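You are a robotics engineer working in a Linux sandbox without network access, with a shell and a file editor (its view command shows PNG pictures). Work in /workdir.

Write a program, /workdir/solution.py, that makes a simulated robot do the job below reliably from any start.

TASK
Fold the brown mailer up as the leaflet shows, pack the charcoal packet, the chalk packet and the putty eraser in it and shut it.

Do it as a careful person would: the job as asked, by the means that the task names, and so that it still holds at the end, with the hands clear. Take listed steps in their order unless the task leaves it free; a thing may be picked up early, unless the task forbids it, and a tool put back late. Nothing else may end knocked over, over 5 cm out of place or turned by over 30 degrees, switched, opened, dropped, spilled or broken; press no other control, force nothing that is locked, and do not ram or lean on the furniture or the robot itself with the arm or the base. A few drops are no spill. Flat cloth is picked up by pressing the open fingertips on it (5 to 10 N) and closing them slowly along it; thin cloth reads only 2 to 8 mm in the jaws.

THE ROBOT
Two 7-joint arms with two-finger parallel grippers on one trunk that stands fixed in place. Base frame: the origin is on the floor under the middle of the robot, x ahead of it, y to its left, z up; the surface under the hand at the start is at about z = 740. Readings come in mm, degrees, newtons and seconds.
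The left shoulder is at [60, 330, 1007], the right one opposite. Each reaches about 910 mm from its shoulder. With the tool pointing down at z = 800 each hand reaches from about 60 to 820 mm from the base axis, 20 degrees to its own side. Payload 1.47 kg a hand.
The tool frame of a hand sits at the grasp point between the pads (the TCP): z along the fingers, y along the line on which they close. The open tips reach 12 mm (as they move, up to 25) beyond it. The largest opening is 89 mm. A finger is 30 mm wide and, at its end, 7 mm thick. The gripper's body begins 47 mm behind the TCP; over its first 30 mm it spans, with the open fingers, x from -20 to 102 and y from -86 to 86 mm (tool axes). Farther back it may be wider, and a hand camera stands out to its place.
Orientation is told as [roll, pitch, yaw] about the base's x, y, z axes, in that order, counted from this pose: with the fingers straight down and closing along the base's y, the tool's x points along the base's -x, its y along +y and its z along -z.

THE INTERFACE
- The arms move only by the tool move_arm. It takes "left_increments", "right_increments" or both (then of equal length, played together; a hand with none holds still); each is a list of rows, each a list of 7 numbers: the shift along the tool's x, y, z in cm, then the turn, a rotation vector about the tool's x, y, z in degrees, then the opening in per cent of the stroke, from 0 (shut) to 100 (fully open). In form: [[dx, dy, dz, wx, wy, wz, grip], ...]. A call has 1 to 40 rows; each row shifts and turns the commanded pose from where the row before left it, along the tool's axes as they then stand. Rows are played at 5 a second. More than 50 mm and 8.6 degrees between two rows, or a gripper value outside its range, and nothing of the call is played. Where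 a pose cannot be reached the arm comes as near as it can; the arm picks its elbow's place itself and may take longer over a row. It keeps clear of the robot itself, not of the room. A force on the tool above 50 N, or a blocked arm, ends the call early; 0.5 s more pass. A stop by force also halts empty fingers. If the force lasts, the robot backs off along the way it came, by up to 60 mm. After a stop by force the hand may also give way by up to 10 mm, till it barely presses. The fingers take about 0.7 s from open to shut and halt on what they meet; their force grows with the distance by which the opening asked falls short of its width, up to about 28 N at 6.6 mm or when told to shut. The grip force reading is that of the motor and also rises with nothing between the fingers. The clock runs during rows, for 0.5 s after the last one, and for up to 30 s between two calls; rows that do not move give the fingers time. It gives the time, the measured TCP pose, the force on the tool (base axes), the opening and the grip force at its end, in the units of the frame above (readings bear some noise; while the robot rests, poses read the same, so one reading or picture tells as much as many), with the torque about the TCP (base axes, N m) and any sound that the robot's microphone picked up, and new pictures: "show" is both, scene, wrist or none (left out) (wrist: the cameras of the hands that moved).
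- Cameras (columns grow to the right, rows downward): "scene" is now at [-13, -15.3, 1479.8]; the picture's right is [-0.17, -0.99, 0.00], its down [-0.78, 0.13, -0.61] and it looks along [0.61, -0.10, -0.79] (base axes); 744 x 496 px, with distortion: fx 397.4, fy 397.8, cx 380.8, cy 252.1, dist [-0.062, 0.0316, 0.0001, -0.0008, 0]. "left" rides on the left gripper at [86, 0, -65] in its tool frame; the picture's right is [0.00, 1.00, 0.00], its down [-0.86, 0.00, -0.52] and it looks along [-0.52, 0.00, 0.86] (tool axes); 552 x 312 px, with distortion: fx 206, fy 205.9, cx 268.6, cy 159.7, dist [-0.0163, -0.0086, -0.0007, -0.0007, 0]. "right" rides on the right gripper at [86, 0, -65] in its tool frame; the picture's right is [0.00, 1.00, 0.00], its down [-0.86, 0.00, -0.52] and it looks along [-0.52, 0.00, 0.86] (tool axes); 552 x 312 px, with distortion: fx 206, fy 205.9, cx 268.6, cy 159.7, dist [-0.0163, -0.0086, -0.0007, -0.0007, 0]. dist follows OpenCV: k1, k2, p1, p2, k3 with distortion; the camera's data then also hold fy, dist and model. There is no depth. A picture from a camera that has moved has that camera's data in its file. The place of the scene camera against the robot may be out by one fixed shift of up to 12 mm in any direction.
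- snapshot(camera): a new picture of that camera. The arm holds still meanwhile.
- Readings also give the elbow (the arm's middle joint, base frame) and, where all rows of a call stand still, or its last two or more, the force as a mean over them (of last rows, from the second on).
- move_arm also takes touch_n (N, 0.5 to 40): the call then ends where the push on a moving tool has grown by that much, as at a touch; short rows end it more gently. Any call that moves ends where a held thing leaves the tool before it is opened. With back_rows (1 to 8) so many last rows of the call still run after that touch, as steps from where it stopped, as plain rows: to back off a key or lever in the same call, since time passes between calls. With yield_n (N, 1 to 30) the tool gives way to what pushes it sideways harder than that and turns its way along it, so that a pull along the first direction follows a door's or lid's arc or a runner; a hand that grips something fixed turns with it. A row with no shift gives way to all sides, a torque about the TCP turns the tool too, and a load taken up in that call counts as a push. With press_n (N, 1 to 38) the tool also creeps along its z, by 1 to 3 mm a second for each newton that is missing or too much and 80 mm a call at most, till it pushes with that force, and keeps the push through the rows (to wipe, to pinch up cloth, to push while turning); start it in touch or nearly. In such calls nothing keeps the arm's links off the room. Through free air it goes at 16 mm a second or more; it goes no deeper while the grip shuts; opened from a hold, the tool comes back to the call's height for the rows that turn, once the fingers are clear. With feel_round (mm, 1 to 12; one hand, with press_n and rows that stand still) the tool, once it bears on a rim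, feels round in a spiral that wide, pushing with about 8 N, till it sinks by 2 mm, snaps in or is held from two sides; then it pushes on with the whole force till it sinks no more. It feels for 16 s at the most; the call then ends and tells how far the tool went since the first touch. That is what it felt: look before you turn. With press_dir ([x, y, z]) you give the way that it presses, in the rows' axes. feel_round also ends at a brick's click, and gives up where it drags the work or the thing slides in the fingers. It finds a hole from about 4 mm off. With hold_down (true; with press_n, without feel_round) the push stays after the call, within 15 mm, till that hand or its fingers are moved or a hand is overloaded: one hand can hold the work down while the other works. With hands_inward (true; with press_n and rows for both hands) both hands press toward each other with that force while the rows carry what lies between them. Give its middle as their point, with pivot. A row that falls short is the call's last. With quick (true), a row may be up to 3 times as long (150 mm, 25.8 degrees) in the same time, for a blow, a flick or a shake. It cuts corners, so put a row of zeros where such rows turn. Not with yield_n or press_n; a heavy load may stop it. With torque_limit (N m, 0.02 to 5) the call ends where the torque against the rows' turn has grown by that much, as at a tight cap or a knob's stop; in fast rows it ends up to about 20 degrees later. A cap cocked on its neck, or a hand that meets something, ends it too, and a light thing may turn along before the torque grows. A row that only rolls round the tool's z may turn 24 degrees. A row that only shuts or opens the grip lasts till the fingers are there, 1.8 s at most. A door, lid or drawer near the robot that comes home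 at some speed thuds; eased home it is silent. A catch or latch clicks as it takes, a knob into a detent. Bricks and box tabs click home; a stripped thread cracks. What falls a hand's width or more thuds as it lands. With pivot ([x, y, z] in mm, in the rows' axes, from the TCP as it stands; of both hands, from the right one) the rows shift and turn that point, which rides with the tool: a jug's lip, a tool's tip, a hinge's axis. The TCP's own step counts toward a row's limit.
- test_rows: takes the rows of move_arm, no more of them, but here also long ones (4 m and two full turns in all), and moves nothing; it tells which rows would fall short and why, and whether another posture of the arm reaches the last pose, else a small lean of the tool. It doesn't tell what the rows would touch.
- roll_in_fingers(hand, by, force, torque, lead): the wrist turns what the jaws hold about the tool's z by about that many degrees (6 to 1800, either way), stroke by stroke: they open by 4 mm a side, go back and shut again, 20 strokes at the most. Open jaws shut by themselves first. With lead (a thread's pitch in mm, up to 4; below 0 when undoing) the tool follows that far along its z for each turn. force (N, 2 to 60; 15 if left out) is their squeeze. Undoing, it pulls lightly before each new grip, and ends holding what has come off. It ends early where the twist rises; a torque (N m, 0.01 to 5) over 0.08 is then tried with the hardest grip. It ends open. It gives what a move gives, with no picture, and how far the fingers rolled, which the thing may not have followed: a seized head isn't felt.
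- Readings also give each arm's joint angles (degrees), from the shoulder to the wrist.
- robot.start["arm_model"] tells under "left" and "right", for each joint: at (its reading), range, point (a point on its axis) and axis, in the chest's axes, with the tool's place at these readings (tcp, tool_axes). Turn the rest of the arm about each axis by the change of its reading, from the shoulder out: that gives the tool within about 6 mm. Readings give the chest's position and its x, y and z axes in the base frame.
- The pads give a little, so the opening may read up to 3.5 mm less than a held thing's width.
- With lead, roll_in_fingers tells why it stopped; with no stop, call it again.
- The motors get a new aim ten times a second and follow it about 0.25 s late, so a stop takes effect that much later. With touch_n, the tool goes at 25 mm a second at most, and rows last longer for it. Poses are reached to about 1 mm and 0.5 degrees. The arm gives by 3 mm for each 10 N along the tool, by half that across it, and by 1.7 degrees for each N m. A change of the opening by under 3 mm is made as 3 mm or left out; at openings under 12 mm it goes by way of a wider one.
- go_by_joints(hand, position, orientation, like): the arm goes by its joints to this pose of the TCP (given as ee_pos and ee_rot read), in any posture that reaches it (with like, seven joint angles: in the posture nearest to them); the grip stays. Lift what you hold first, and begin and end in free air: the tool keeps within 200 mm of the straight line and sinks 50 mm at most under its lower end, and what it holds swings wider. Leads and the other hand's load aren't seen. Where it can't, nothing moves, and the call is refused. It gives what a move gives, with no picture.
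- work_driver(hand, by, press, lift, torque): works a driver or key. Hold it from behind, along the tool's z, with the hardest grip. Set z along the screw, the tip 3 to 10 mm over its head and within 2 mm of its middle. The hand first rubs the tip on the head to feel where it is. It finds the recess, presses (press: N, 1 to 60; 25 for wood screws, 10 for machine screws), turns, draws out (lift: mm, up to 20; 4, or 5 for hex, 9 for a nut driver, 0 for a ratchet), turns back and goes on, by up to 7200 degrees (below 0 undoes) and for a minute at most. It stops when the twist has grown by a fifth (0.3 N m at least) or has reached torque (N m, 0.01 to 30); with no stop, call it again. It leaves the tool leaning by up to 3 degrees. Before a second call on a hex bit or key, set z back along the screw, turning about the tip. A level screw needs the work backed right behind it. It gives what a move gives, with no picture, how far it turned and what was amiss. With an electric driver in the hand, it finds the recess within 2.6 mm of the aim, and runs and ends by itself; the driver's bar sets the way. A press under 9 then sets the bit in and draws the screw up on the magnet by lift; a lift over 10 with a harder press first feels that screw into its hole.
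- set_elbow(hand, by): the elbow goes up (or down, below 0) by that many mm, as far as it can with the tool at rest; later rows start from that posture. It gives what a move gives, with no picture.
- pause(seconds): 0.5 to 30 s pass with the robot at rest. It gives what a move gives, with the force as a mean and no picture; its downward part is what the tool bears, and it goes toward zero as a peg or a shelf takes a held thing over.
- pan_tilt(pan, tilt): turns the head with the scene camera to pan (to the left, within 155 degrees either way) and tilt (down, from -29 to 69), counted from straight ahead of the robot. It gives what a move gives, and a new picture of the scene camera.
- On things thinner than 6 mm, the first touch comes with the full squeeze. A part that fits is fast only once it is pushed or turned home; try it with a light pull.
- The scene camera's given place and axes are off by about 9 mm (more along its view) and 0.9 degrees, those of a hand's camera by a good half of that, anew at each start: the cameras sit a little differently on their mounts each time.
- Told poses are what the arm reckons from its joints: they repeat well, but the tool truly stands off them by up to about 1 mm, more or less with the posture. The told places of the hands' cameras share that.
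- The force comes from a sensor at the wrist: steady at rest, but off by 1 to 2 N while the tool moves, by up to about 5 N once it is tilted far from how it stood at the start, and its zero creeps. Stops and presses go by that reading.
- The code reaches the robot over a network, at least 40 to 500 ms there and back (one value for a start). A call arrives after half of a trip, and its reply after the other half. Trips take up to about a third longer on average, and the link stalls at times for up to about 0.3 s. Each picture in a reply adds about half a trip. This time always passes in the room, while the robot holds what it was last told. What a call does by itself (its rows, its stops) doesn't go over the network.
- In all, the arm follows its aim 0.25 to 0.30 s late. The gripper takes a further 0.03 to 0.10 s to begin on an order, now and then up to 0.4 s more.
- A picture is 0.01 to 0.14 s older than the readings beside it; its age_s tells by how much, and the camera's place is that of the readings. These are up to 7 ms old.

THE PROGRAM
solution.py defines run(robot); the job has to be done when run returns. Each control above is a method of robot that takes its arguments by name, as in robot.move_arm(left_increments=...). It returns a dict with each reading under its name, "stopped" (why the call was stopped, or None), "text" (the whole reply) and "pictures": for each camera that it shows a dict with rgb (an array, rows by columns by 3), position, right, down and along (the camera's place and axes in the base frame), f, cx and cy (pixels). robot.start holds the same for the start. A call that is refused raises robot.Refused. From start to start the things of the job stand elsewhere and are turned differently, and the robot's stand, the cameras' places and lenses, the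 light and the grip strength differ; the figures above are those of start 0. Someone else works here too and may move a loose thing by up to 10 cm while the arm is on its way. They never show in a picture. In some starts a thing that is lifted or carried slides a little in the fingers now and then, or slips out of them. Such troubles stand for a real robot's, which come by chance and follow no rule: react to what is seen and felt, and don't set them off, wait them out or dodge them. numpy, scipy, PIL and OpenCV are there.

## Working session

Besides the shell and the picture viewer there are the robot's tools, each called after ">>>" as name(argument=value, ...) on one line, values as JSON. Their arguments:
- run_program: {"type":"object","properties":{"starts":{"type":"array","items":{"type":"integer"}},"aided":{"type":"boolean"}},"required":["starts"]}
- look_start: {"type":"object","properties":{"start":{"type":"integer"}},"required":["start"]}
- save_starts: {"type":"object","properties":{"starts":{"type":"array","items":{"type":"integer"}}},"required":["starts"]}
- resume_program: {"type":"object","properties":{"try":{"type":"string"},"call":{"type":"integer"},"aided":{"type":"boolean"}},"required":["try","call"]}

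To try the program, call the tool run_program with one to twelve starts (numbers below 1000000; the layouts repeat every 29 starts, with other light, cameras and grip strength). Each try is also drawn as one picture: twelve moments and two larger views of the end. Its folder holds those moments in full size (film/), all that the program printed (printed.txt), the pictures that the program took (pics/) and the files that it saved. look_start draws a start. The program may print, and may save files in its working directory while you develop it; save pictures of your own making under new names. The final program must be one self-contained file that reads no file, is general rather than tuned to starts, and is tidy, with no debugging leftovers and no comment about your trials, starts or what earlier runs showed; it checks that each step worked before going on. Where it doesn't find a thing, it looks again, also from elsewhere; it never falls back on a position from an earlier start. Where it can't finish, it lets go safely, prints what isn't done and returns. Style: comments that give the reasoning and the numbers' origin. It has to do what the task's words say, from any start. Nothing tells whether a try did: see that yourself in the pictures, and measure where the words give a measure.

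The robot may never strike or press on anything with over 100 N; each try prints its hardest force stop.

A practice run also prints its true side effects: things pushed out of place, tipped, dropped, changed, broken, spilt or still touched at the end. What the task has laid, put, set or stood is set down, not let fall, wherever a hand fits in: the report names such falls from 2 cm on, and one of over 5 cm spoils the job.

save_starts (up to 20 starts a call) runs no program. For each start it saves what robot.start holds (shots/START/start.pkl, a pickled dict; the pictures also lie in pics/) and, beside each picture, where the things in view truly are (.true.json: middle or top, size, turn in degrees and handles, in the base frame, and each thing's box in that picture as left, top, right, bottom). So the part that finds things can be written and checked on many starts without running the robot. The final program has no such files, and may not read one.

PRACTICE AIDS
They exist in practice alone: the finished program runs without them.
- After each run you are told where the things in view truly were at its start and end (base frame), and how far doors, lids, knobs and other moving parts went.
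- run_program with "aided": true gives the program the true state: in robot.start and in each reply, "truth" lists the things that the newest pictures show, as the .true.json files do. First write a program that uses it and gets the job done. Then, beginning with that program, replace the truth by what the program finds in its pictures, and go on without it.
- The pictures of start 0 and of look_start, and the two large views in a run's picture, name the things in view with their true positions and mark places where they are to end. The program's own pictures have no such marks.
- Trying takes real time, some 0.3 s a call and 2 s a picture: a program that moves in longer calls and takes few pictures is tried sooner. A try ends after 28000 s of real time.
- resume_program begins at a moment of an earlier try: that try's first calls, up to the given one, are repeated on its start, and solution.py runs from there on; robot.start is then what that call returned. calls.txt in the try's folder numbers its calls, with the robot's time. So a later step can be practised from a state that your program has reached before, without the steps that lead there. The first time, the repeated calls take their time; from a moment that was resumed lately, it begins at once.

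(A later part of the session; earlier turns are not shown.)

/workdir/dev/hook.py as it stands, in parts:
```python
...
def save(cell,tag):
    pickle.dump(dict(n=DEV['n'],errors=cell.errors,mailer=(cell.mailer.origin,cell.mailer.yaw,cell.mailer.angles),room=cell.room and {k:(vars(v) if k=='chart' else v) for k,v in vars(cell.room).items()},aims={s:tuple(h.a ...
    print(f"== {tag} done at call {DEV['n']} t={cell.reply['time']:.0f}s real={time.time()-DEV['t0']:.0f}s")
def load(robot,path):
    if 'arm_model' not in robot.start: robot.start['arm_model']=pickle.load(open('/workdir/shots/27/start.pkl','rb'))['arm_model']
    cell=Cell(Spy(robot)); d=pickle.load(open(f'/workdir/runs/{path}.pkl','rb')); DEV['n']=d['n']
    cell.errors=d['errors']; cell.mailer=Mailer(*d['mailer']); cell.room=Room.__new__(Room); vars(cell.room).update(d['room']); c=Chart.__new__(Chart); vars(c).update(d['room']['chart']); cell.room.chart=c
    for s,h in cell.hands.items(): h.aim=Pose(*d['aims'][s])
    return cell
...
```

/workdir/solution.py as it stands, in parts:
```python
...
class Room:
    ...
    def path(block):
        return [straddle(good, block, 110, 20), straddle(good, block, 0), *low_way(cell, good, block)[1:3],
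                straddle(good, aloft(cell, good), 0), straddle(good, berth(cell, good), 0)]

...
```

>>> run_program(starts=[7018,7048,7078,7109,7139,7169,7200,7230,7262,7292,7323,7353])

```text
start 7018: the program ran to its end; ended at 986 s after 537 calls; force stops 0; side effects: none; picture: runs/137_start7018/film.png
truly, at the start (base frame, mm): brown mailer middle [448.0, 146.0, 741.0], turned -114.0 degrees; charcoal packet middle [597.0, -315.0, 757.0], turned -102.0 degrees; brown mailer inside top [452.0, 144.0, 743.0], turned -114.0 degrees; chalk packet middle [514.0, -293.0, 757.0], turned -105.0 degrees; putty eraser middle [434.0, -272.0, 757.0], turned -108.0 degrees; brown mailer back wall middle [529.0, 110.0, 741.0], turned to -0.0 degrees (shut 90.0, open 0.0); brown mailer front wall middle [368.0, 181.0, 741.0], turned to -0.0 degrees (shut 90.0, open 0.0); brown mailer right outer wall middle [396.0, 26.0, 741.0], turned to -0.0 degrees (shut 90.0, open 0.0); brown mailer right back ear middle [482.0, 8.0, 741.0], turned to 0.0 degrees (shut 90.0, open 0.0); brown mailer right front ear middle [324.0, 77.0, 741.0], turned to -0.0 degrees (shut 90.0, open 0.0); brown mailer right wall top middle [380.0, -10.0, 741.0], turned to 0.0 degrees (shut 90.0, open 0.0); brown mailer left outer wall middle [500.0, 265.0, 741.0], turned to -0.0 degrees (shut 90.0, open 0.0); brown mailer left back ear middle [572.0, 214.0, 741.0], turned to 0.0 degrees (shut 90.0, open 0.0); brown mailer lid middle [608.0, 76.0, 741.0], turned to -0.0 degrees (shut 90.0, open 0.0); brown mailer left front ear middle [414.0, 283.0, 741.0], turned to -0.0 degrees (shut 90.0, open 0.0); brown mailer right lid wing middle [564.0, -23.0, 741.0], turned to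 0.0 degrees (shut 90.0, open 0.0)
truly, at the end (base frame, mm): brown mailer middle [440.0, 123.0, 741.0], turned -89.0 degrees; brown mailer right wall top middle [442.0, 32.0, 815.0], turned to 88.5 degrees (shut 90.0, open 0.0); brown mailer left wall top middle [439.0, 213.0, 814.0], turned to 91.7 degrees (shut 90.0, open 0.0); brown mailer right outer wall middle [442.0, 29.0, 778.0], turned to 89.6 degrees (shut 90.0, open 0.0); brown mailer left outer wall middle [439.0, 216.0, 778.0], turned to 89.6 degrees (shut 90.0, open 0.0); brown mailer left inner wall middle [439.0, 209.0, 779.0], turned to 87.7 degrees (shut 90.0, open 0.0); brown mailer lid middle [441.0, 123.0, 812.0], turned to 91.5 degrees (shut 90.0, open 0.0); goods board middle [518.0, -293.0, 750.0], turned -105.0 degrees; brown mailer front wall middle [388.0, 122.0, 778.0], turned to 89.3 degrees (shut 90.0, open 0.0); brown mailer back wall middle [491.0, 123.0, 778.0], turned to 91.0 degrees (shut 90.0, open 0.0)
truly, parts that move: brown mailer back wall turns from 90 (shut) to 0 (open) degrees: -0 at the start, -0 to 91.1 on the way, 91 at the end; brown mailer front wall turns from 90 (shut) to 0 (open) degrees: -0 at the start, -0 to 134.8 on the way, 89.3 at the end; brown mailer right outer wall turns from 90 (shut) to 0 (open) degrees: -0 at the start, -0 to 90.3 on the way, 89.6 at the end; brown mailer right back ear turns from 90 (shut) to 0 (open) degrees: 0 at the start, -4.2 to 147.6 on the way, 89.5 at the end; brown mailer right front ear turns from 90 (shut) to 0 (open) degrees: -0 at the start, -0.9 to 147.5 on the way, 89.5 at the end; brown mailer right wall top turns from 90 (shut) to 0 (open) degrees: 0 at the start, -0.3 to 99.2 on the way, 88.5 at the end; brown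 mailer left outer wall turns from 90 (shut) to 0 (open) degrees: -0 at the start, -0 to 90.3 on the way, 89.6 at the end; brown mailer left back ear turns from 90 (shut) to 0 (open) degrees: 0 at the start, -1.1 to 138.3 on the way, 89.5 at the end
The mailer is folded, packed and shut.

start 7048: the program ran to its end; ended at 1032 s after 532 calls; force stops 0; side effects: none; picture: runs/137_start7048/film.png
truly, at the start (base frame, mm): brown mailer middle [404.0, 183.0, 741.0], turned -67.0 degrees; charcoal packet middle [383.0, -301.0, 757.0], turned 178.0 degrees; brown mailer inside top [408.0, 185.0, 743.0], turned -67.0 degrees; chalk packet middle [391.0, -215.0, 757.0], turned 175.0 degrees; putty eraser middle [398.0, -134.0, 757.0], turned 172.0 degrees; goods board middle [390.0, -219.0, 750.0], turned 175.0 degrees; brown mailer right outer wall middle [455.0, 64.0, 741.0], turned to -0.0 degrees (shut 90.0, open 0.0); brown mailer back wall middle [485.0, 218.0, 741.0], turned to -0.0 degrees (shut 90.0, open 0.0); brown mailer right back ear middle [528.0, 114.0, 741.0], turned to 0.0 degrees (shut 90.0, open 0.0); brown mailer front wall middle [323.0, 149.0, 741.0], turned to 0.0 degrees (shut 90.0, open 0.0); brown mailer right wall top middle [471.0, 27.0, 741.0], turned to 0.0 degrees (shut 90.0, open 0.0); brown mailer right front ear middle [369.0, 46.0, 741.0], turned to -0.0 degrees (shut 90.0, open 0.0); brown mailer right inner wall middle [486.0, -9.0, 741.0], turned to 0.0 degrees (shut 90.0, open 0.0); brown mailer lid middle [564.0, 252.0, 741.0], turned to -0.0 degrees (shut 90.0, open 0.0); brown mailer right lid wing middle [606.0, 151.0, 741.0], turned to 0.0 degrees (shut 90.0, open 0.0); brown mailer left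 back ear middle [439.0, 321.0, 741.0], turned to 0.0 degrees (shut 90.0, open 0.0)
truly, at the end (base frame, mm): brown mailer right wall top middle [435.0, 74.0, 815.0], turned to 87.1 degrees (shut 90.0, open 0.0); brown mailer left wall top middle [428.0, 254.0, 814.0], turned to 92.5 degrees (shut 90.0, open 0.0); brown mailer right outer wall middle [435.0, 70.0, 778.0], turned to 89.6 degrees (shut 90.0, open 0.0); goods board middle [390.0, -219.0, 750.0], turned 175.0 degrees; brown mailer left outer wall middle [428.0, 257.0, 778.0], turned to 89.6 degrees (shut 90.0, open 0.0); brown mailer left inner wall middle [428.0, 250.0, 779.0], turned to 87.0 degrees (shut 90.0, open 0.0); brown mailer lid middle [432.0, 164.0, 812.0], turned to 91.5 degrees (shut 90.0, open 0.0); brown mailer front wall middle [380.0, 162.0, 778.0], turned to 89.3 degrees (shut 90.0, open 0.0); brown mailer back wall middle [482.0, 166.0, 778.0], turned to 91.0 degrees (shut 90.0, open 0.0)
truly, parts that move: brown mailer right outer wall turns from 90 (shut) to 0 (open) degrees: -0 at the start, -0 to 90.3 on the way, 89.6 at the end; brown mailer back wall turns from 90 (shut) to 0 (open) degrees: -0 at the start, -0 to 91.1 on the way, 91 at the end; brown mailer right back ear turns from 90 (shut) to 0 (open) degrees: 0 at the start, -4.8 to 136.7 on the way, 89.4 at the end; brown mailer front wall turns from 90 (shut) to 0 (open) degrees: 0 at the start, 0 to 133.7 on the way, 89.3 at the end; brown mailer right wall top turns from 90 (shut) to 0 (open) degrees: 0 at the start, -0.3 to 94.8 on the way, 87.1 at the end; brown mailer right front ear turns from 90 (shut) to 0 (open) degrees: -0 at the start, -0 to 145 on the way, 89.5 at the end; brown mailer right inner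 wall turns from 90 (shut) to 0 (open) degrees: 0 at the start, 0 to 109.2 on the way, 92.3 at the end; brown mailer lid turns from 90 (shut) to 0 (open) degrees: -0 at the start, -2.6 to 91.5 on the way, 91.5 at the end
The mailer is folded, packed and shut.

start 7078: the program ran to its end; ended at 1027 s after 529 calls; force stops 0; side effects: none; picture: runs/137_start7078/film.png
truly, at the start (base frame, mm): brown mailer middle [452.0, 164.0, 741.0], turned -75.0 degrees; charcoal packet middle [397.0, -237.0, 757.0], turned 77.0 degrees; brown mailer inside top [456.0, 165.0, 743.0], turned -75.0 degrees; chalk packet middle [479.0, -262.0, 757.0], turned 73.0 degrees; putty eraser middle [558.0, -285.0, 757.0], turned 70.0 degrees; brown mailer back wall middle [538.0, 187.0, 741.0], turned to -0.0 degrees (shut 90.0, open 0.0); brown mailer right back ear middle [565.0, 77.0, 741.0], turned to 0.0 degrees (shut 90.0, open 0.0); brown mailer lid middle [621.0, 208.0, 741.0], turned to -0.0 degrees (shut 90.0, open 0.0); brown mailer left back ear middle [507.0, 295.0, 741.0], turned to 0.0 degrees (shut 90.0, open 0.0); brown mailer right outer wall middle [485.0, 38.0, 741.0], turned to -0.0 degrees (shut 90.0, open 0.0); goods board middle [475.0, -261.0, 750.0], turned 73.0 degrees; brown mailer right lid wing middle [648.0, 103.0, 741.0], turned to 0.0 degrees (shut 90.0, open 0.0); brown mailer front wall middle [367.0, 142.0, 741.0], turned to -0.0 degrees (shut 90.0, open 0.0); brown mailer left outer wall middle [419.0, 290.0, 741.0], turned to -0.0 degrees (shut 90.0, open 0.0); brown mailer left lid wing middle [593.0, 313.0, 741.0], turned to 0.0 degrees (shut 90.0, open 0.0); brown mailer right wall top middle [495.0, 0.0, 741.0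], turned to 0.0 degrees (shut 90.0, open 0.0)
truly, at the end (base frame, mm): brown mailer middle [435.0, 121.0, 741.0], turned -89.0 degrees; brown mailer right wall top middle [437.0, 31.0, 815.0], turned to 88.8 degrees (shut 90.0, open 0.0); brown mailer left wall top middle [432.0, 212.0, 814.0], turned to 92.1 degrees (shut 90.0, open 0.0); brown mailer right outer wall middle [437.0, 28.0, 778.0], turned to 89.6 degrees (shut 90.0, open 0.0); brown mailer left outer wall middle [432.0, 215.0, 778.0], turned to 89.6 degrees (shut 90.0, open 0.0); brown mailer left inner wall middle [433.0, 208.0, 779.0], turned to 87.4 degrees (shut 90.0, open 0.0); goods board middle [475.0, -261.0, 750.0], turned 73.0 degrees; brown mailer lid middle [435.0, 121.0, 812.0], turned to 91.5 degrees (shut 90.0, open 0.0); brown mailer front wall middle [383.0, 120.0, 778.0], turned to 89.3 degrees (shut 90.0, open 0.0); brown mailer back wall middle [485.0, 123.0, 778.0], turned to 91.0 degrees (shut 90.0, open 0.0)
truly, parts that move: brown mailer back wall turns from 90 (shut) to 0 (open) degrees: -0 at the start, -0 to 91.1 on the way, 91 at the end; brown mailer right back ear turns from 90 (shut) to 0 (open) degrees: 0 at the start, -4.4 to 144.7 on the way, 89.5 at the end; brown mailer lid turns from 90 (shut) to 0 (open) degrees: -0 at the start, -2.8 to 91.5 on the way, 91.5 at the end; brown mailer left back ear turns from 90 (shut) to 0 (open) degrees: 0 at the start, -1.2 to 139.9 on the way, 89.5 at the end; brown mailer right outer wall turns from 90 (shut) to 0 (open) degrees: -0 at the start, -0 to 90.3 on the way, 89.6 at the end; brown mailer right lid wing turns from 90 (shut) to 0 (open) degrees: 0 at the start, 0 to 161 on the way, 96.1 at the end; brown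 mailer front wall turns from 90 (shut) to 0 (open) degrees: -0 at the start, -0 to 134.4 on the way, 89.3 at the end; brown mailer left outer wall turns from 90 (shut) to 0 (open) degrees: -0 at the start, -0 to 90.3 on the way, 89.6 at the end
The mailer is folded, packed and shut.

start 7109: the program ran to its end; ended at 1189 s after 554 calls; force stops 0; side effects: none; picture: runs/137_start7109/film.png
truly, at the start (base frame, mm): brown mailer middle [362.0, 104.0, 741.0], turned -87.0 degrees; charcoal packet middle [517.0, -375.0, 757.0], turned -154.0 degrees; brown mailer inside top [366.0, 104.0, 743.0], turned -87.0 degrees; chalk packet middle [484.0, -296.0, 757.0], turned -158.0 degrees; putty eraser middle [453.0, -220.0, 757.0], turned -161.0 degrees; brown mailer back wall middle [450.0, 109.0, 741.0], turned to -0.0 degrees (shut 90.0, open 0.0); brown mailer right back ear middle [455.0, -4.0, 741.0], turned to 0.0 degrees (shut 90.0, open 0.0); brown mailer lid middle [536.0, 114.0, 741.0], turned to -0.0 degrees (shut 90.0, open 0.0); brown mailer right lid wing middle [541.0, 5.0, 741.0], turned to 0.0 degrees (shut 90.0, open 0.0); brown mailer right outer wall middle [369.0, -26.0, 741.0], turned to -0.0 degrees (shut 90.0, open 0.0); brown mailer left back ear middle [441.0, 221.0, 741.0], turned to 0.0 degrees (shut 90.0, open 0.0); brown mailer right wall top middle [372.0, -66.0, 741.0], turned to 0.0 degrees (shut 90.0, open 0.0); brown mailer tuck flap middle [618.0, 119.0, 741.0], turned to -0.0 degrees (shut 90.0, open 0.0); brown mailer left lid wing middle [528.0, 223.0, 741.0], turned to 0.0 degrees (shut 90.0, open 0.0); brown mailer front wall middle [274.0, 98.0, 741.0], turned to -0.0 degrees (shut 90.0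, open 0.0); brown mailer right inner wall middle [374.0, -105.0, 741.0], turned to 0.0 degrees (shut 90.0, open 0.0)
truly, at the end (base frame, mm): brown mailer right wall top middle [440.0, 10.0, 815.0], turned to 89.5 degrees (shut 90.0, open 0.0); brown mailer left wall top middle [414.0, 188.0, 814.0], turned to 91.7 degrees (shut 90.0, open 0.0); brown mailer right outer wall middle [441.0, 6.0, 778.0], turned to 89.6 degrees (shut 90.0, open 0.0); brown mailer right lid wing middle [441.0, 20.0, 786.0], turned to 93.8 degrees (shut 90.0, open 0.0); brown mailer right inner wall middle [440.0, 14.0, 779.0], turned to 89.9 degrees (shut 90.0, open 0.0); brown mailer left outer wall middle [414.0, 192.0, 778.0], turned to 89.6 degrees (shut 90.0, open 0.0); brown mailer left inner wall middle [415.0, 185.0, 779.0], turned to 87.8 degrees (shut 90.0, open 0.0); goods board middle [486.0, -300.0, 750.0], turned -157.0 degrees; brown mailer lid middle [428.0, 99.0, 812.0], turned to 91.5 degrees (shut 90.0, open 0.0); brown mailer front wall middle [376.0, 92.0, 778.0], turned to 89.3 degrees (shut 90.0, open 0.0)
truly, parts that move: brown mailer back wall turns from 90 (shut) to 0 (open) degrees: -0 at the start, -0 to 91.1 on the way, 91 at the end; brown mailer right back ear turns from 90 (shut) to 0 (open) degrees: 0 at the start, -3.7 to 140.9 on the way, 89.4 at the end; brown mailer lid turns from 90 (shut) to 0 (open) degrees: -0 at the start, -2.6 to 91.5 on the way, 91.5 at the end; brown mailer right lid wing turns from 90 (shut) to 0 (open) degrees: 0 at the start, 0 to 157.8 on the way, 93.8 at the end; brown mailer right outer wall turns from 90 (shut) to 0 (open) degrees: -0 at the start, -0 to 90.3 on the way, 89.6 at the end; brown mailer left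 back ear turns from 90 (shut) to 0 (open) degrees: 0 at the start, -1.4 to 140.1 on the way, 89.5 at the end; brown mailer right wall top turns from 90 (shut) to 0 (open) degrees: 0 at the start, -0.3 to 99.3 on the way, 89.5 at the end; brown mailer tuck flap turns from 90 (shut) to 0 (open) degrees: -0 at the start, -0 to 131.8 on the way, 88.2 at the end
The mailer is folded, packed and shut.

start 7139: the program ran to its end; ended at 982 s after 530 calls; force stops 0; side effects: none; picture: runs/137_start7139/film.png
truly, at the start (base frame, mm): brown mailer middle [346.0, 113.0, 741.0], turned -64.0 degrees; charcoal packet middle [468.0, -338.0, 757.0], turned -164.0 degrees; brown mailer inside top [350.0, 115.0, 743.0], turned -64.0 degrees; chalk packet middle [450.0, -254.0, 757.0], turned -168.0 degrees; putty eraser middle [432.0, -174.0, 757.0], turned -171.0 degrees; goods board middle [451.0, -258.0, 750.0], turned -168.0 degrees; brown mailer back wall middle [425.0, 152.0, 741.0], turned to -0.0 degrees (shut 90.0, open 0.0); brown mailer right back ear middle [474.0, 50.0, 741.0], turned to 0.0 degrees (shut 90.0, open 0.0); brown mailer right lid wing middle [550.0, 92.0, 741.0], turned to 0.0 degrees (shut 90.0, open 0.0); brown mailer lid middle [503.0, 190.0, 741.0], turned to -0.0 degrees (shut 90.0, open 0.0); brown mailer right outer wall middle [404.0, -3.0, 741.0], turned to -0.0 degrees (shut 90.0, open 0.0); brown mailer right wall top middle [421.0, -39.0, 741.0], turned to 0.0 degrees (shut 90.0, open 0.0); brown mailer left back ear middle [374.0, 253.0, 741.0], turned to 0.0 degrees (shut 90.0, open 0.0); brown mailer tuck flap middle [577.0, 227.0, 741.0], turned to -0.0 degrees (shut 90.0, open 0.0); brown mailer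 right inner wall middle [438.0, -74.0, 741.0], turned to 0.0 degrees (shut 90.0, open 0.0); brown mailer left lid wing middle [454.0, 288.0, 741.0], turned to 0.0 degrees (shut 90.0, open 0.0)
truly, at the end (base frame, mm): brown mailer right wall top middle [433.0, 59.0, 815.0], turned to 88.6 degrees (shut 90.0, open 0.0); brown mailer left wall top middle [430.0, 240.0, 814.0], turned to 91.8 degrees (shut 90.0, open 0.0); brown mailer right outer wall middle [433.0, 56.0, 778.0], turned to 89.6 degrees (shut 90.0, open 0.0); brown mailer left outer wall middle [429.0, 243.0, 778.0], turned to 89.6 degrees (shut 90.0, open 0.0); brown mailer left inner wall middle [430.0, 236.0, 779.0], turned to 87.6 degrees (shut 90.0, open 0.0); goods board middle [451.0, -258.0, 750.0], turned -168.0 degrees; brown mailer lid middle [432.0, 149.0, 812.0], turned to 91.5 degrees (shut 90.0, open 0.0); brown mailer front wall middle [379.0, 148.0, 778.0], turned to 89.3 degrees (shut 90.0, open 0.0); brown mailer tuck flap middle [382.0, 148.0, 777.0], turned to 88.1 degrees (shut 90.0, open 0.0); brown mailer back wall middle [482.0, 150.0, 778.0], turned to 91.0 degrees (shut 90.0, open 0.0)
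truly, parts that move: brown mailer back wall turns from 90 (shut) to 0 (open) degrees: -0 at the start, -0 to 91.1 on the way, 91 at the end; brown mailer right back ear turns from 90 (shut) to 0 (open) degrees: 0 at the start, -4.7 to 140.3 on the way, 89.5 at the end; brown mailer right lid wing turns from 90 (shut) to 0 (open) degrees: 0 at the start, 0 to 160.2 on the way, 95.5 at the end; brown mailer lid turns from 90 (shut) to 0 (open) degrees: -0 at the start, -3 to 91.5 on the way, 91.5 at the end; brown mailer right outer wall turns from 90 (shut) to 0 (open) degrees: -0 at the start, -0 to 90.3 on the way, 89.6 at the end; brown mailer right wall top turns from 90 (shut) to 0 (open) degrees: 0 at the start, -0.3 to 99 on the way, 88.6 at the end; brown mailer left back ear turns from 90 (shut) to 0 (open) degrees: 0 at the start, -1.2 to 138.7 on the way, 89.5 at the end; brown mailer tuck flap turns from 90 (shut) to 0 (open) degrees: -0 at the start, -0 to 130.9 on the way, 88.1 at the end
The mailer is folded, packed and shut.

start 7169: the program ran to its end; ended at 1037 s after 563 calls; force stops 0; side effects: none; picture: runs/137_start7169/film.png
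truly, at the start (base frame, mm): brown mailer middle [393.0, 207.0, 741.0], turned -116.0 degrees; charcoal packet middle [521.0, -223.0, 757.0], turned -178.0 degrees; brown mailer inside top [396.0, 206.0, 743.0], turned -116.0 degrees; chalk packet middle [523.0, -137.0, 757.0], turned 178.0 degrees; putty eraser middle [525.0, -55.0, 757.0], turned 175.0 degrees; brown mailer back wall middle [472.0, 168.0, 741.0], turned to -0.0 degrees (shut 90.0, open 0.0); brown mailer right back ear middle [420.0, 68.0, 741.0], turned to 0.0 degrees (shut 90.0, open 0.0); brown mailer right outer wall middle [335.0, 91.0, 741.0], turned to -0.0 degrees (shut 90.0, open 0.0); brown mailer lid middle [549.0, 130.0, 741.0], turned to -0.0 degrees (shut 90.0, open 0.0); brown mailer left back ear middle [520.0, 270.0, 741.0], turned to 0.0 degrees (shut 90.0, open 0.0); brown mailer front wall middle [314.0, 246.0, 741.0], turned to -0.0 degrees (shut 90.0, open 0.0); brown mailer left outer wall middle [450.0, 324.0, 741.0], turned to -0.0 degrees (shut 90.0, open 0.0); brown mailer right lid wing middle [500.0, 33.0, 741.0], turned to 0.0 degrees (shut 90.0, open 0.0); brown mailer right wall top middle [317.0, 55.0, 741.0], turned to 0.0 degrees (shut 90.0, open 0.0); brown mailer right front ear middle [265.0, 145.0, 741.0], turned to -0.0 degrees (shut 90.0, open 0.0); brown mailer left lid wing middle [596.0, 228.0, 741.0], turned to 0.0 degrees (shut 90.0, open 0.0)
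truly, at the end (base frame, mm): brown mailer right wall top middle [442.0, 149.0, 815.0], turned to 87.6 degrees (shut 90.0, open 0.0); brown mailer left wall top middle [435.0, 330.0, 814.0], turned to 92.1 degrees (shut 90.0, open 0.0); brown mailer right outer wall middle [442.0, 146.0, 778.0], turned to 89.6 degrees (shut 90.0, open 0.0); brown mailer right lid wing middle [444.0, 159.0, 786.0], turned to 93.2 degrees (shut 90.0, open 0.0); brown mailer left outer wall middle [434.0, 333.0, 778.0], turned to 89.6 degrees (shut 90.0, open 0.0); brown mailer left inner wall middle [435.0, 326.0, 779.0], turned to 87.4 degrees (shut 90.0, open 0.0); brown mailer lid middle [438.0, 239.0, 812.0], turned to 91.2 degrees (shut 90.0, open 0.0); goods board middle [523.0, -141.0, 750.0], turned 179.0 degrees; brown mailer front wall middle [386.0, 237.0, 778.0], turned to 89.3 degrees (shut 90.0, open 0.0)
truly, parts that move: brown mailer back wall turns from 90 (shut) to 0 (open) degrees: -0 at the start, -0 to 91.1 on the way, 91 at the end; brown mailer right back ear turns from 90 (shut) to 0 (open) degrees: 0 at the start, -4.2 to 143.8 on the way, 89.5 at the end; brown mailer right outer wall turns from 90 (shut) to 0 (open) degrees: -0 at the start, -0 to 90.3 on the way, 89.6 at the end; brown mailer lid turns from 90 (shut) to 0 (open) degrees: -0 at the start, -2.6 to 91.5 on the way, 91.2 at the end; brown mailer left back ear turns from 90 (shut) to 0 (open) degrees: 0 at the start, -1.2 to 139.9 on the way, 89.5 at the end; brown mailer front wall turns from 90 (shut) to 0 (open) degrees: -0 at the start, -0 to 134 on the way, 89.3 at the end; brown mailer left outer wall turns from 90 (shut) to 0 (open) degrees: -0 at the start, -0 to 90.3 on the way,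 89.6 at the end; brown mailer right lid wing turns from 90 (shut) to 0 (open) degrees: 0 at the start, 0 to 157.2 on the way, 93.2 at the end
The mailer is folded, packed and shut.

start 7200: the program ran to its end; ended at 955 s after 531 calls; force stops 0; side effects: none; picture: runs/137_start7200/film.png
truly, at the start (base frame, mm): brown mailer middle [349.0, 205.0, 741.0], turned -59.0 degrees; charcoal packet middle [345.0, -186.0, 757.0], turned 77.0 degrees; brown mailer inside top [352.0, 207.0, 743.0], turned -59.0 degrees; chalk packet middle [427.0, -211.0, 757.0], turned 73.0 degrees; putty eraser middle [505.0, -235.0, 757.0], turned 70.0 degrees; brown mailer back wall middle [425.0, 250.0, 741.0], turned to -0.0 degrees (shut 90.0, open 0.0); brown mailer lid middle [499.0, 294.0, 741.0], turned to -0.0 degrees (shut 90.0, open 0.0); brown mailer right back ear middle [481.0, 152.0, 741.0], turned to 0.0 degrees (shut 90.0, open 0.0); brown mailer right lid wing middle [553.0, 200.0, 741.0], turned to 0.0 degrees (shut 90.0, open 0.0); brown mailer right outer wall middle [415.0, 93.0, 741.0], turned to -0.0 degrees (shut 90.0, open 0.0); brown mailer left back ear middle [366.0, 346.0, 741.0], turned to 0.0 degrees (shut 90.0, open 0.0); goods board middle [423.0, -210.0, 750.0], turned 73.0 degrees; brown mailer left lid wing middle [443.0, 387.0, 741.0], turned to 0.0 degrees (shut 90.0, open 0.0); brown mailer tuck flap middle [570.0, 336.0, 741.0], turned to -0.0 degrees (shut 90.0, open 0.0); brown mailer right wall top middle [435.0, 59.0, 741.0], turned to 0.0 degrees (shut 90.0, open 0.0); brown mailer left outer wall middle [283.0, 317.0, 741.0], turned to -0.0 degrees (shut 90.0, open 0.0)
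truly, at the end (base frame, mm): brown mailer right wall top middle [438.0, 71.0, 815.0], turned to 87.6 degrees (shut 90.0, open 0.0); brown mailer left wall top middle [436.0, 251.0, 814.0], turned to 91.5 degrees (shut 90.0, open 0.0); brown mailer right outer wall middle [438.0, 67.0, 778.0], turned to 89.6 degrees (shut 90.0, open 0.0); brown mailer right lid wing middle [440.0, 80.0, 786.0], turned to 93.3 degrees (shut 90.0, open 0.0); goods board middle [423.0, -210.0, 750.0], turned 73.0 degrees; brown mailer left outer wall middle [436.0, 254.0, 778.0], turned to 89.6 degrees (shut 90.0, open 0.0); brown mailer left inner wall middle [436.0, 247.0, 779.0], turned to 87.9 degrees (shut 90.0, open 0.0); brown mailer lid middle [437.0, 161.0, 813.0], turned to 91.2 degrees (shut 90.0, open 0.0); brown mailer front wall middle [385.0, 160.0, 778.0], turned to 89.3 degrees (shut 90.0, open 0.0)
truly, parts that move: brown mailer back wall turns from 90 (shut) to 0 (open) degrees: -0 at the start, -0 to 91.1 on the way, 91 at the end; brown mailer lid turns from 90 (shut) to 0 (open) degrees: -0 at the start, -2.5 to 91.5 on the way, 91.2 at the end; brown mailer right back ear turns from 90 (shut) to 0 (open) degrees: 0 at the start, -4.7 to 138.6 on the way, 89.4 at the end; brown mailer right lid wing turns from 90 (shut) to 0 (open) degrees: 0 at the start, 0 to 156.4 on the way, 93.3 at the end; brown mailer right outer wall turns from 90 (shut) to 0 (open) degrees: -0 at the start, -0 to 90.3 on the way, 89.6 at the end; brown mailer left back ear turns from 90 (shut) to 0 (open) degrees: 0 at the start, -1.2 to 136.9 on the way, 89.5 at the end; brown mailer left lid wing turns from 90 (shut) to 0 (open) degrees: 0 at the start, -4.6 to 154.9 on the way,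 92 at the end; brown mailer tuck flap turns from 90 (shut) to 0 (open) degrees: -0 at the start, -0.9 to 129.7 on the way, 88.5 at the end
The mailer is folded, packed and shut.

start 7230: the program ran to its end; ended at 989 s after 529 calls; force stops 0; side effects: none; picture: runs/137_start7230/film.png
truly, at the start (base frame, mm): brown mailer middle [319.0, 148.0, 741.0], turned -80.0 degrees; charcoal packet middle [408.0, -246.0, 757.0], turned 84.0 degrees; brown mailer inside top [323.0, 148.0, 743.0], turned -80.0 degrees; chalk packet middle [493.0, -260.0, 757.0], turned 80.0 degrees; putty eraser middle [574.0, -274.0, 757.0], turned 77.0 degrees; goods board middle [489.0, -260.0, 750.0], turned 80.0 degrees; brown mailer back wall middle [406.0, 164.0, 741.0], turned to -0.0 degrees (shut 90.0, open 0.0); brown mailer right back ear middle [425.0, 52.0, 741.0], turned to 0.0 degrees (shut 90.0, open 0.0); brown mailer right outer wall middle [343.0, 20.0, 741.0], turned to -0.0 degrees (shut 90.0, open 0.0); brown mailer lid middle [491.0, 179.0, 741.0], turned to -0.0 degrees (shut 90.0, open 0.0); brown mailer front wall middle [233.0, 132.0, 741.0], turned to 0.0 degrees (shut 90.0, open 0.0); brown mailer left back ear middle [384.0, 274.0, 741.0], turned to 0.0 degrees (shut 90.0, open 0.0); brown mailer right wall top middle [350.0, -19.0, 741.0], turned to 0.0 degrees (shut 90.0, open 0.0); brown mailer right lid wing middle [510.0, 72.0, 741.0], turned to 0.0 degrees (shut 90.0, open 0.0); brown mailer left outer wall middle [296.0, 276.0, 741.0], turned to -0.0 degrees (shut 90.0, open 0.0); brown mailer right front ear middle [254.0, 21.0, 741.0], turned to -0.0 degrees (shut 90.0, open 0.0)
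truly, at the end (base frame, mm): brown mailer right wall top middle [431.0, 19.0, 815.0], turned to 88.0 degrees (shut 90.0, open 0.0); brown mailer left wall top middle [417.0, 199.0, 814.0], turned to 92.4 degrees (shut 90.0, open 0.0); brown mailer right outer wall middle [431.0, 16.0, 778.0], turned to 89.6 degrees (shut 90.0, open 0.0); brown mailer right inner wall middle [431.0, 23.0, 779.0], turned to 91.4 degrees (shut 90.0, open 0.0); brown mailer left outer wall middle [417.0, 203.0, 778.0], turned to 89.6 degrees (shut 90.0, open 0.0); brown mailer left inner wall middle [417.0, 195.0, 779.0], turned to 87.0 degrees (shut 90.0, open 0.0); goods board middle [489.0, -260.0, 750.0], turned 80.0 degrees; brown mailer lid middle [424.0, 109.0, 812.0], turned to 91.5 degrees (shut 90.0, open 0.0); brown mailer front wall middle [372.0, 105.0, 778.0], turned to 89.3 degrees (shut 90.0, open 0.0); brown mailer back wall middle [475.0, 113.0, 778.0], turned to 91.0 degrees (shut 90.0, open 0.0)
truly, parts that move: brown mailer back wall turns from 90 (shut) to 0 (open) degrees: -0 at the start, -0 to 91.1 on the way, 91 at the end; brown mailer right back ear turns from 90 (shut) to 0 (open) degrees: 0 at the start, -4.9 to 143.6 on the way, 89.5 at the end; brown mailer right outer wall turns from 90 (shut) to 0 (open) degrees: -0 at the start, -0 to 90.3 on the way, 89.6 at the end; brown mailer lid turns from 90 (shut) to 0 (open) degrees: -0 at the start, -2.3 to 91.5 on the way, 91.5 at the end; brown mailer front wall turns from 90 (shut) to 0 (open) degrees: 0 at the start, 0 to 133 on the way, 89.3 at the end; brown mailer left back ear turns from 90 (shut) to 0 (open) degrees: 0 at the start, -1 to 139 on the way, 89.5 at the end; brown mailer right wall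 top turns from 90 (shut) to 0 (open) degrees: 0 at the start, -0.3 to 95.4 on the way, 88 at the end; brown mailer right lid wing turns from 90 (shut) to 0 (open) degrees: 0 at the start, 0 to 160.2 on the way, 95 at the end
The mailer is folded, packed and shut.

start 7262: the program ran to its end; ended at 1119 s after 552 calls; force stops 0; side effects: none; picture: runs/137_start7262/film.png
truly, at the start (base frame, mm): brown mailer middle [378.0, 192.0, 741.0], turned -107.0 degrees; charcoal packet middle [419.0, -176.0, 757.0], turned 7.0 degrees; brown mailer inside top [381.0, 190.0, 743.0], turned -107.0 degrees; chalk packet middle [424.0, -261.0, 757.0], turned 3.0 degrees; putty eraser middle [429.0, -343.0, 757.0], turned 0.0 degrees; brown mailer back wall middle [462.0, 166.0, 741.0], turned to -0.0 degrees (shut 90.0, open 0.0); brown mailer lid middle [544.0, 141.0, 741.0], turned to -0.0 degrees (shut 90.0, open 0.0); brown mailer right back ear middle [427.0, 59.0, 741.0], turned to 0.0 degrees (shut 90.0, open 0.0); brown mailer right lid wing middle [512.0, 37.0, 741.0], turned to 0.0 degrees (shut 90.0, open 0.0); goods board middle [424.0, -257.0, 750.0], turned 3.0 degrees; brown mailer tuck flap middle [624.0, 117.0, 741.0], turned to -0.0 degrees (shut 90.0, open 0.0); brown mailer right outer wall middle [340.0, 67.0, 741.0], turned to -0.0 degrees (shut 90.0, open 0.0); brown mailer left lid wing middle [575.0, 245.0, 741.0], turned to 0.0 degrees (shut 90.0, open 0.0); brown mailer left back ear middle [493.0, 274.0, 741.0], turned to 0.0 degrees (shut 90.0, open 0.0); brown mailer right wall top middle [328.0, 29.0, 741.0], turned to 0.0 degrees (shut 90.0, open 0.0); brown mailer right inner wall middle [317.0, -8.0, 741.0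], turned to 0.0 degrees (shut 90.0, open 0.0)
truly, at the end (base frame, mm): brown mailer middle [432.0, 138.0, 741.0], turned -88.0 degrees; brown mailer right wall top middle [435.0, 48.0, 815.0], turned to 88.4 degrees (shut 90.0, open 0.0); brown mailer left wall top middle [429.0, 228.0, 814.0], turned to 92.2 degrees (shut 90.0, open 0.0); brown mailer right outer wall middle [435.0, 45.0, 778.0], turned to 89.6 degrees (shut 90.0, open 0.0); brown mailer left outer wall middle [429.0, 232.0, 778.0], turned to 89.6 degrees (shut 90.0, open 0.0); brown mailer left inner wall middle [429.0, 225.0, 779.0], turned to 87.2 degrees (shut 90.0, open 0.0); goods board middle [424.0, -257.0, 750.0], turned 3.0 degrees; brown mailer lid middle [433.0, 138.0, 812.0], turned to 91.5 degrees (shut 90.0, open 0.0); brown mailer front wall middle [380.0, 137.0, 778.0], turned to 89.3 degrees (shut 90.0, open 0.0); brown mailer back wall middle [483.0, 140.0, 778.0], turned to 91.0 degrees (shut 90.0, open 0.0)
truly, parts that move: brown mailer back wall turns from 90 (shut) to 0 (open) degrees: -0 at the start, -0 to 91.1 on the way, 91 at the end; brown mailer lid turns from 90 (shut) to 0 (open) degrees: -0 at the start, -2 to 91.5 on the way, 91.5 at the end; brown mailer right back ear turns from 90 (shut) to 0 (open) degrees: 0 at the start, -4 to 144.3 on the way, 89.4 at the end; brown mailer right lid wing turns from 90 (shut) to 0 (open) degrees: 0 at the start, 0 to 161.7 on the way, 96.5 at the end; brown mailer tuck flap turns from 90 (shut) to 0 (open) degrees: -0 at the start, -0 to 131.6 on the way, 88.2 at the end; brown mailer right outer wall turns from 90 (shut) to 0 (open) degrees: -0 at the start, -0 to 90.3 on the way, 89.6 at the end; brown mailer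 left lid wing turns from 90 (shut) to 0 (open) degrees: 0 at the start, -6.1 to 159.8 on the way, 95.2 at the end; brown mailer left back ear turns from 90 (shut) to 0 (open) degrees: 0 at the start, -1.2 to 137.8 on the way, 89.5 at the end
The mailer is folded, packed and shut.

start 7292: the program ran to its end; ended at 1200 s after 545 calls; force stops 0; side effects: none; picture: runs/137_start7292/film.png
truly, at the start (base frame, mm): brown mailer middle [516.0, 257.0, 741.0], turned -101.0 degrees; charcoal packet middle [567.0, -188.0, 757.0], turned 136.0 degrees; brown mailer inside top [520.0, 256.0, 743.0], turned -101.0 degrees; chalk packet middle [630.0, -130.0, 757.0], turned 132.0 degrees; putty eraser middle [691.0, -74.0, 757.0], turned 129.0 degrees; goods board middle [627.0, -132.0, 750.0], turned 132.0 degrees; brown mailer front wall middle [430.0, 274.0, 741.0], turned to -0.0 degrees (shut 90.0, open 0.0); brown mailer right front ear middle [409.0, 163.0, 741.0], turned to -0.0 degrees (shut 90.0, open 0.0); brown mailer right inner wall middle [475.0, 52.0, 741.0], turned to 0.0 degrees (shut 90.0, open 0.0); brown mailer left front ear middle [454.0, 384.0, 741.0], turned to -0.0 degrees (shut 90.0, open 0.0); brown mailer right outer wall middle [491.0, 129.0, 741.0], turned to -0.0 degrees (shut 90.0, open 0.0); brown mailer right wall top middle [483.0, 90.0, 741.0], turned to 0.0 degrees (shut 90.0, open 0.0); brown mailer left outer wall middle [542.0, 384.0, 741.0], turned to -0.0 degrees (shut 90.0, open 0.0); brown mailer back wall middle [603.0, 239.0, 741.0], turned to -0.0 degrees (shut 90.0, open 0.0); brown mailer right back ear middle [579.0, 129.0, 741.0], turned to 0.0 degrees (shut 90.0, open 0.0); brown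 mailer left wall top middle [550.0, 423.0, 741.0], turned to 0.0 degrees (shut 90.0, open 0.0)
truly, at the end (base frame, mm): brown mailer right wall top middle [448.0, 115.0, 815.0], turned to 87.6 degrees (shut 90.0, open 0.0); brown mailer left wall top middle [422.0, 293.0, 814.0], turned to 91.8 degrees (shut 90.0, open 0.0); brown mailer right outer wall middle [448.0, 111.0, 778.0], turned to 89.6 degrees (shut 90.0, open 0.0); brown mailer left outer wall middle [421.0, 296.0, 778.0], turned to 89.6 degrees (shut 90.0, open 0.0); brown mailer left inner wall middle [422.0, 289.0, 779.0], turned to 87.6 degrees (shut 90.0, open 0.0); brown mailer lid middle [435.0, 204.0, 812.0], turned to 91.5 degrees (shut 90.0, open 0.0); brown mailer front wall middle [383.0, 196.0, 778.0], turned to 89.3 degrees (shut 90.0, open 0.0); brown mailer back wall middle [485.0, 211.0, 778.0], turned to 91.0 degrees (shut 90.0, open 0.0); goods board middle [627.0, -132.0, 750.0], turned 132.0 degrees
truly, parts that move: brown mailer front wall turns from 90 (shut) to 0 (open) degrees: -0 at the start, -0 to 134.2 on the way, 89.3 at the end; brown mailer right front ear turns from 90 (shut) to 0 (open) degrees: -0 at the start, -0.1 to 145.2 on the way, 89.5 at the end; brown mailer right inner wall turns from 90 (shut) to 0 (open) degrees: 0 at the start, 0 to 108.9 on the way, 91.8 at the end; brown mailer left front ear turns from 90 (shut) to 0 (open) degrees: -0 at the start, -0.1 to 138.1 on the way, 89.5 at the end; brown mailer right outer wall turns from 90 (shut) to 0 (open) degrees: -0 at the start, -0 to 90.3 on the way, 89.6 at the end; brown mailer right wall top turns from 90 (shut) to 0 (open) degrees: 0 at the start, -0.3 to 97.1 on the way, 87.6 at the end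; brown mailer left outer wall turns from 90 (shut) to 0 (open) degrees: -0 at the start, -0 to 90.3 on the way, 89.6 at the end; brown mailer back wall turns from 90 (shut) to 0 (open) degrees: -0 at the start, -0 to 91.1 on the way, 91 at the end
The mailer is folded, packed and shut.

start 7323: the program ran to its end; ended at 1040 s after 538 calls; force stops 0; side effects: none; picture: runs/137_start7323/film.png
truly, at the start (base frame, mm): brown mailer middle [439.0, 296.0, 741.0], turned -55.0 degrees; charcoal packet middle [581.0, -252.0, 757.0], turned -157.0 degrees; brown mailer inside top [442.0, 299.0, 743.0], turned -55.0 degrees; chalk packet middle [552.0, -171.0, 757.0], turned -161.0 degrees; putty eraser middle [525.0, -94.0, 757.0], turned -164.0 degrees; brown mailer back wall middle [511.0, 347.0, 741.0], turned to -0.0 degrees (shut 90.0, open 0.0); brown mailer front wall middle [368.0, 246.0, 741.0], turned to 0.0 degrees (shut 90.0, open 0.0); brown mailer right outer wall middle [514.0, 190.0, 741.0], turned to -0.0 degrees (shut 90.0, open 0.0); brown mailer right back ear middle [575.0, 255.0, 741.0], turned to 0.0 degrees (shut 90.0, open 0.0); brown mailer right front ear middle [434.0, 154.0, 741.0], turned to -0.0 degrees (shut 90.0, open 0.0); brown mailer right wall top middle [537.0, 158.0, 741.0], turned to 0.0 degrees (shut 90.0, open 0.0); goods board middle [553.0, -175.0, 750.0], turned -161.0 degrees; brown mailer left outer wall middle [364.0, 402.0, 741.0], turned to -0.0 degrees (shut 90.0, open 0.0); brown mailer left back ear middle [444.0, 438.0, 741.0], turned to 0.0 degrees (shut 90.0, open 0.0); brown mailer left front ear middle [303.0, 338.0, 741.0], turned to -0.0 degrees (shut 90.0, open 0.0);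 brown mailer lid middle [581.0, 397.0, 741.0], turned to -0.0 degrees (shut 90.0, open 0.0)
truly, at the end (base frame, mm): brown mailer right wall top middle [438.0, 89.0, 815.0], turned to 88.1 degrees (shut 90.0, open 0.0); brown mailer left wall top middle [432.0, 269.0, 814.0], turned to 91.9 degrees (shut 90.0, open 0.0); brown mailer right outer wall middle [438.0, 86.0, 778.0], turned to 89.6 degrees (shut 90.0, open 0.0); brown mailer left outer wall middle [432.0, 273.0, 778.0], turned to 89.6 degrees (shut 90.0, open 0.0); brown mailer left inner wall middle [432.0, 266.0, 779.0], turned to 87.5 degrees (shut 90.0, open 0.0); brown mailer lid middle [435.0, 179.0, 813.0], turned to 91.2 degrees (shut 90.0, open 0.0); goods board middle [554.0, -175.0, 750.0], turned -161.0 degrees; brown mailer front wall middle [383.0, 178.0, 778.0], turned to 89.3 degrees (shut 90.0, open 0.0); brown mailer back wall middle [486.0, 181.0, 778.0], turned to 91.0 degrees (shut 90.0, open 0.0)
truly, parts that move: brown mailer back wall turns from 90 (shut) to 0 (open) degrees: -0 at the start, -0 to 91.1 on the way, 91 at the end; brown mailer front wall turns from 90 (shut) to 0 (open) degrees: 0 at the start, 0 to 133.7 on the way, 89.3 at the end; brown mailer right outer wall turns from 90 (shut) to 0 (open) degrees: -0 at the start, -0 to 90.3 on the way, 89.6 at the end; brown mailer right back ear turns from 90 (shut) to 0 (open) degrees: 0 at the start, -4.7 to 141.3 on the way, 89.4 at the end; brown mailer right front ear turns from 90 (shut) to 0 (open) degrees: -0 at the start, -0 to 143.6 on the way, 89.5 at the end; brown mailer right wall top turns from 90 (shut) to 0 (open) degrees: 0 at the start, -0.3 to 98.3 on the way, 88.1 at the end; brown mailer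 left outer wall turns from 90 (shut) to 0 (open) degrees: -0 at the start, -0 to 90.2 on the way, 89.6 at the end; brown mailer left back ear turns from 90 (shut) to 0 (open) degrees: 0 at the start, -1.2 to 140.1 on the way, 89.5 at the end
The mailer is folded, packed and shut.

start 7353: the program ran to its end; ended at 1084 s after 561 calls; force stops 0; side effects: none; picture: runs/137_start7353/film.png
truly, at the start (base frame, mm): brown mailer middle [440.0, 212.0, 741.0], turned -86.0 degrees; charcoal packet middle [608.0, -323.0, 757.0], turned -135.0 degrees; brown mailer inside top [444.0, 212.0, 743.0], turned -86.0 degrees; chalk packet middle [551.0, -258.0, 757.0], turned -139.0 degrees; putty eraser middle [496.0, -197.0, 757.0], turned -142.0 degrees; brown mailer front wall middle [353.0, 205.0, 741.0], turned to -0.0 degrees (shut 90.0, open 0.0); brown mailer right outer wall middle [449.0, 82.0, 741.0], turned to -0.0 degrees (shut 90.0, open 0.0); brown mailer right front ear middle [362.0, 93.0, 741.0], turned to -0.0 degrees (shut 90.0, open 0.0); brown mailer back wall middle [528.0, 218.0, 741.0], turned to -0.0 degrees (shut 90.0, open 0.0); brown mailer right back ear middle [535.0, 105.0, 741.0], turned to 0.0 degrees (shut 90.0, open 0.0); brown mailer right wall top middle [452.0, 42.0, 741.0], turned to 0.0 degrees (shut 90.0, open 0.0); brown mailer left front ear middle [346.0, 318.0, 741.0], turned to -0.0 degrees (shut 90.0, open 0.0); brown mailer left outer wall middle [431.0, 341.0, 741.0], turned to -0.0 degrees (shut 90.0, open 0.0); brown mailer right inner wall middle [455.0, 3.0, 741.0], turned to 0.0 degrees (shut 90.0, open 0.0); brown mailer left back ear middle [519.0, 330.0, 741.0], turned to 0.0 degrees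 (shut 90.0, open 0.0); brown mailer lid middle [614.0, 224.0, 741.0], turned to -0.0 degrees (shut 90.0, open 0.0)
truly, at the end (base frame, mm): brown mailer right wall top middle [438.0, 21.0, 815.0], turned to 89.5 degrees (shut 90.0, open 0.0); brown mailer left wall top middle [432.0, 201.0, 814.0], turned to 93.2 degrees (shut 90.0, open 0.0); brown mailer right outer wall middle [438.0, 17.0, 778.0], turned to 89.6 degrees (shut 90.0, open 0.0); brown mailer right lid wing middle [440.0, 30.0, 786.0], turned to 92.5 degrees (shut 90.0, open 0.0); brown mailer left outer wall middle [432.0, 204.0, 778.0], turned to 89.6 degrees (shut 90.0, open 0.0); brown mailer left inner wall middle [432.0, 197.0, 779.0], turned to 86.2 degrees (shut 90.0, open 0.0); brown mailer lid middle [435.0, 111.0, 813.0], turned to 91.2 degrees (shut 90.0, open 0.0); goods board middle [553.0, -261.0, 750.0], turned -139.0 degrees; brown mailer front wall middle [383.0, 109.0, 778.0], turned to 89.3 degrees (shut 90.0, open 0.0); brown mailer back wall middle [486.0, 113.0, 778.0], turned to 91.0 degrees (shut 90.0, open 0.0)
truly, parts that move: brown mailer front wall turns from 90 (shut) to 0 (open) degrees: -0 at the start, -0 to 134.1 on the way, 89.3 at the end; brown mailer right outer wall turns from 90 (shut) to 0 (open) degrees: -0 at the start, -0 to 90.3 on the way, 89.6 at the end; brown mailer right front ear turns from 90 (shut) to 0 (open) degrees: -0 at the start, -0.1 to 147.2 on the way, 89.5 at the end; brown mailer back wall turns from 90 (shut) to 0 (open) degrees: -0 at the start, -0 to 91.1 on the way, 91 at the end; brown mailer right back ear turns from 90 (shut) to 0 (open) degrees: 0 at the start, -1.4 to 143.8 on the way, 89.5 at the end; brown mailer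 right wall top turns from 90 (shut) to 0 (open) degrees: 0 at the start, -0.3 to 99.3 on the way, 89.5 at the end; brown mailer left front ear turns from 90 (shut) to 0 (open) degrees: -0 at the start, -0.1 to 139.4 on the way, 89.5 at the end; brown mailer left outer wall turns from 90 (shut) to 0 (open) degrees: -0 at the start, -0 to 90.3 on the way, 89.6 at the end
The mailer is folded, packed and shut.
```

```bash
cd /workdir && cmp solution.py keep/final_136.py && cmp solution.py runs/137_start7018/solution.py && echo same && ls runs | tail -3 && cat > dev/montage.py <<'E'
import glob,json,numpy as np
from PIL import Image,ImageDraw
def montage(run,ends):
    W,H=330,210
    M=Image.new('RGB',(W*4,H*((len(ends)+1)//2)))
    for i,(s,c) in enumerate(ends.items()):
        sc=sorted(glob.glob(f'runs/{run}_start{s}/pics/*_scene.png'))
        js=sorted(glob.glob(f'runs/{run}_start{s}/pics/*_scene.json'))
        d=json.load(open(js[-1]))
        p=np.array([*c,800.])-np.array(d['position']); x=d['cx']+d['f']*(p@d['right'])/(p@d['along']); y=d['cy']+d['f']*(p@d['down'])/(p@d['along'])
        for k,f in enumerate((sc[-4],sc[-1])):
            im=Image.open(f).crop((int(x-66),int(y-45),int(x+66),int(y+39))).resize((W,H),Image.LANCZOS)
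            im=im.point(lambda v:min(255,int(255*(v/255)**0.7)))
            ImageDraw.Draw(im).text((3,3),str(s),fill='yellow')
            M.paste(im,((i%2*2+k)*W,i//2*H))
    M.save('v.png')
E
python3 -B -c "
import sys; sys.path.insert(0,'dev')
from montage import *
montage(137,{7018:(441,123),7048:(432,164),7078:(435,121),7109:(428,99),7139:(432,149),7169:(438,239),7200:(437,161),7230:(424,109),7262:(433,138),7292:(435,204),7323:(435,179),7353:(435,111)})"
```

```text
same
137_start7292
137_start7323
137_start7353
```

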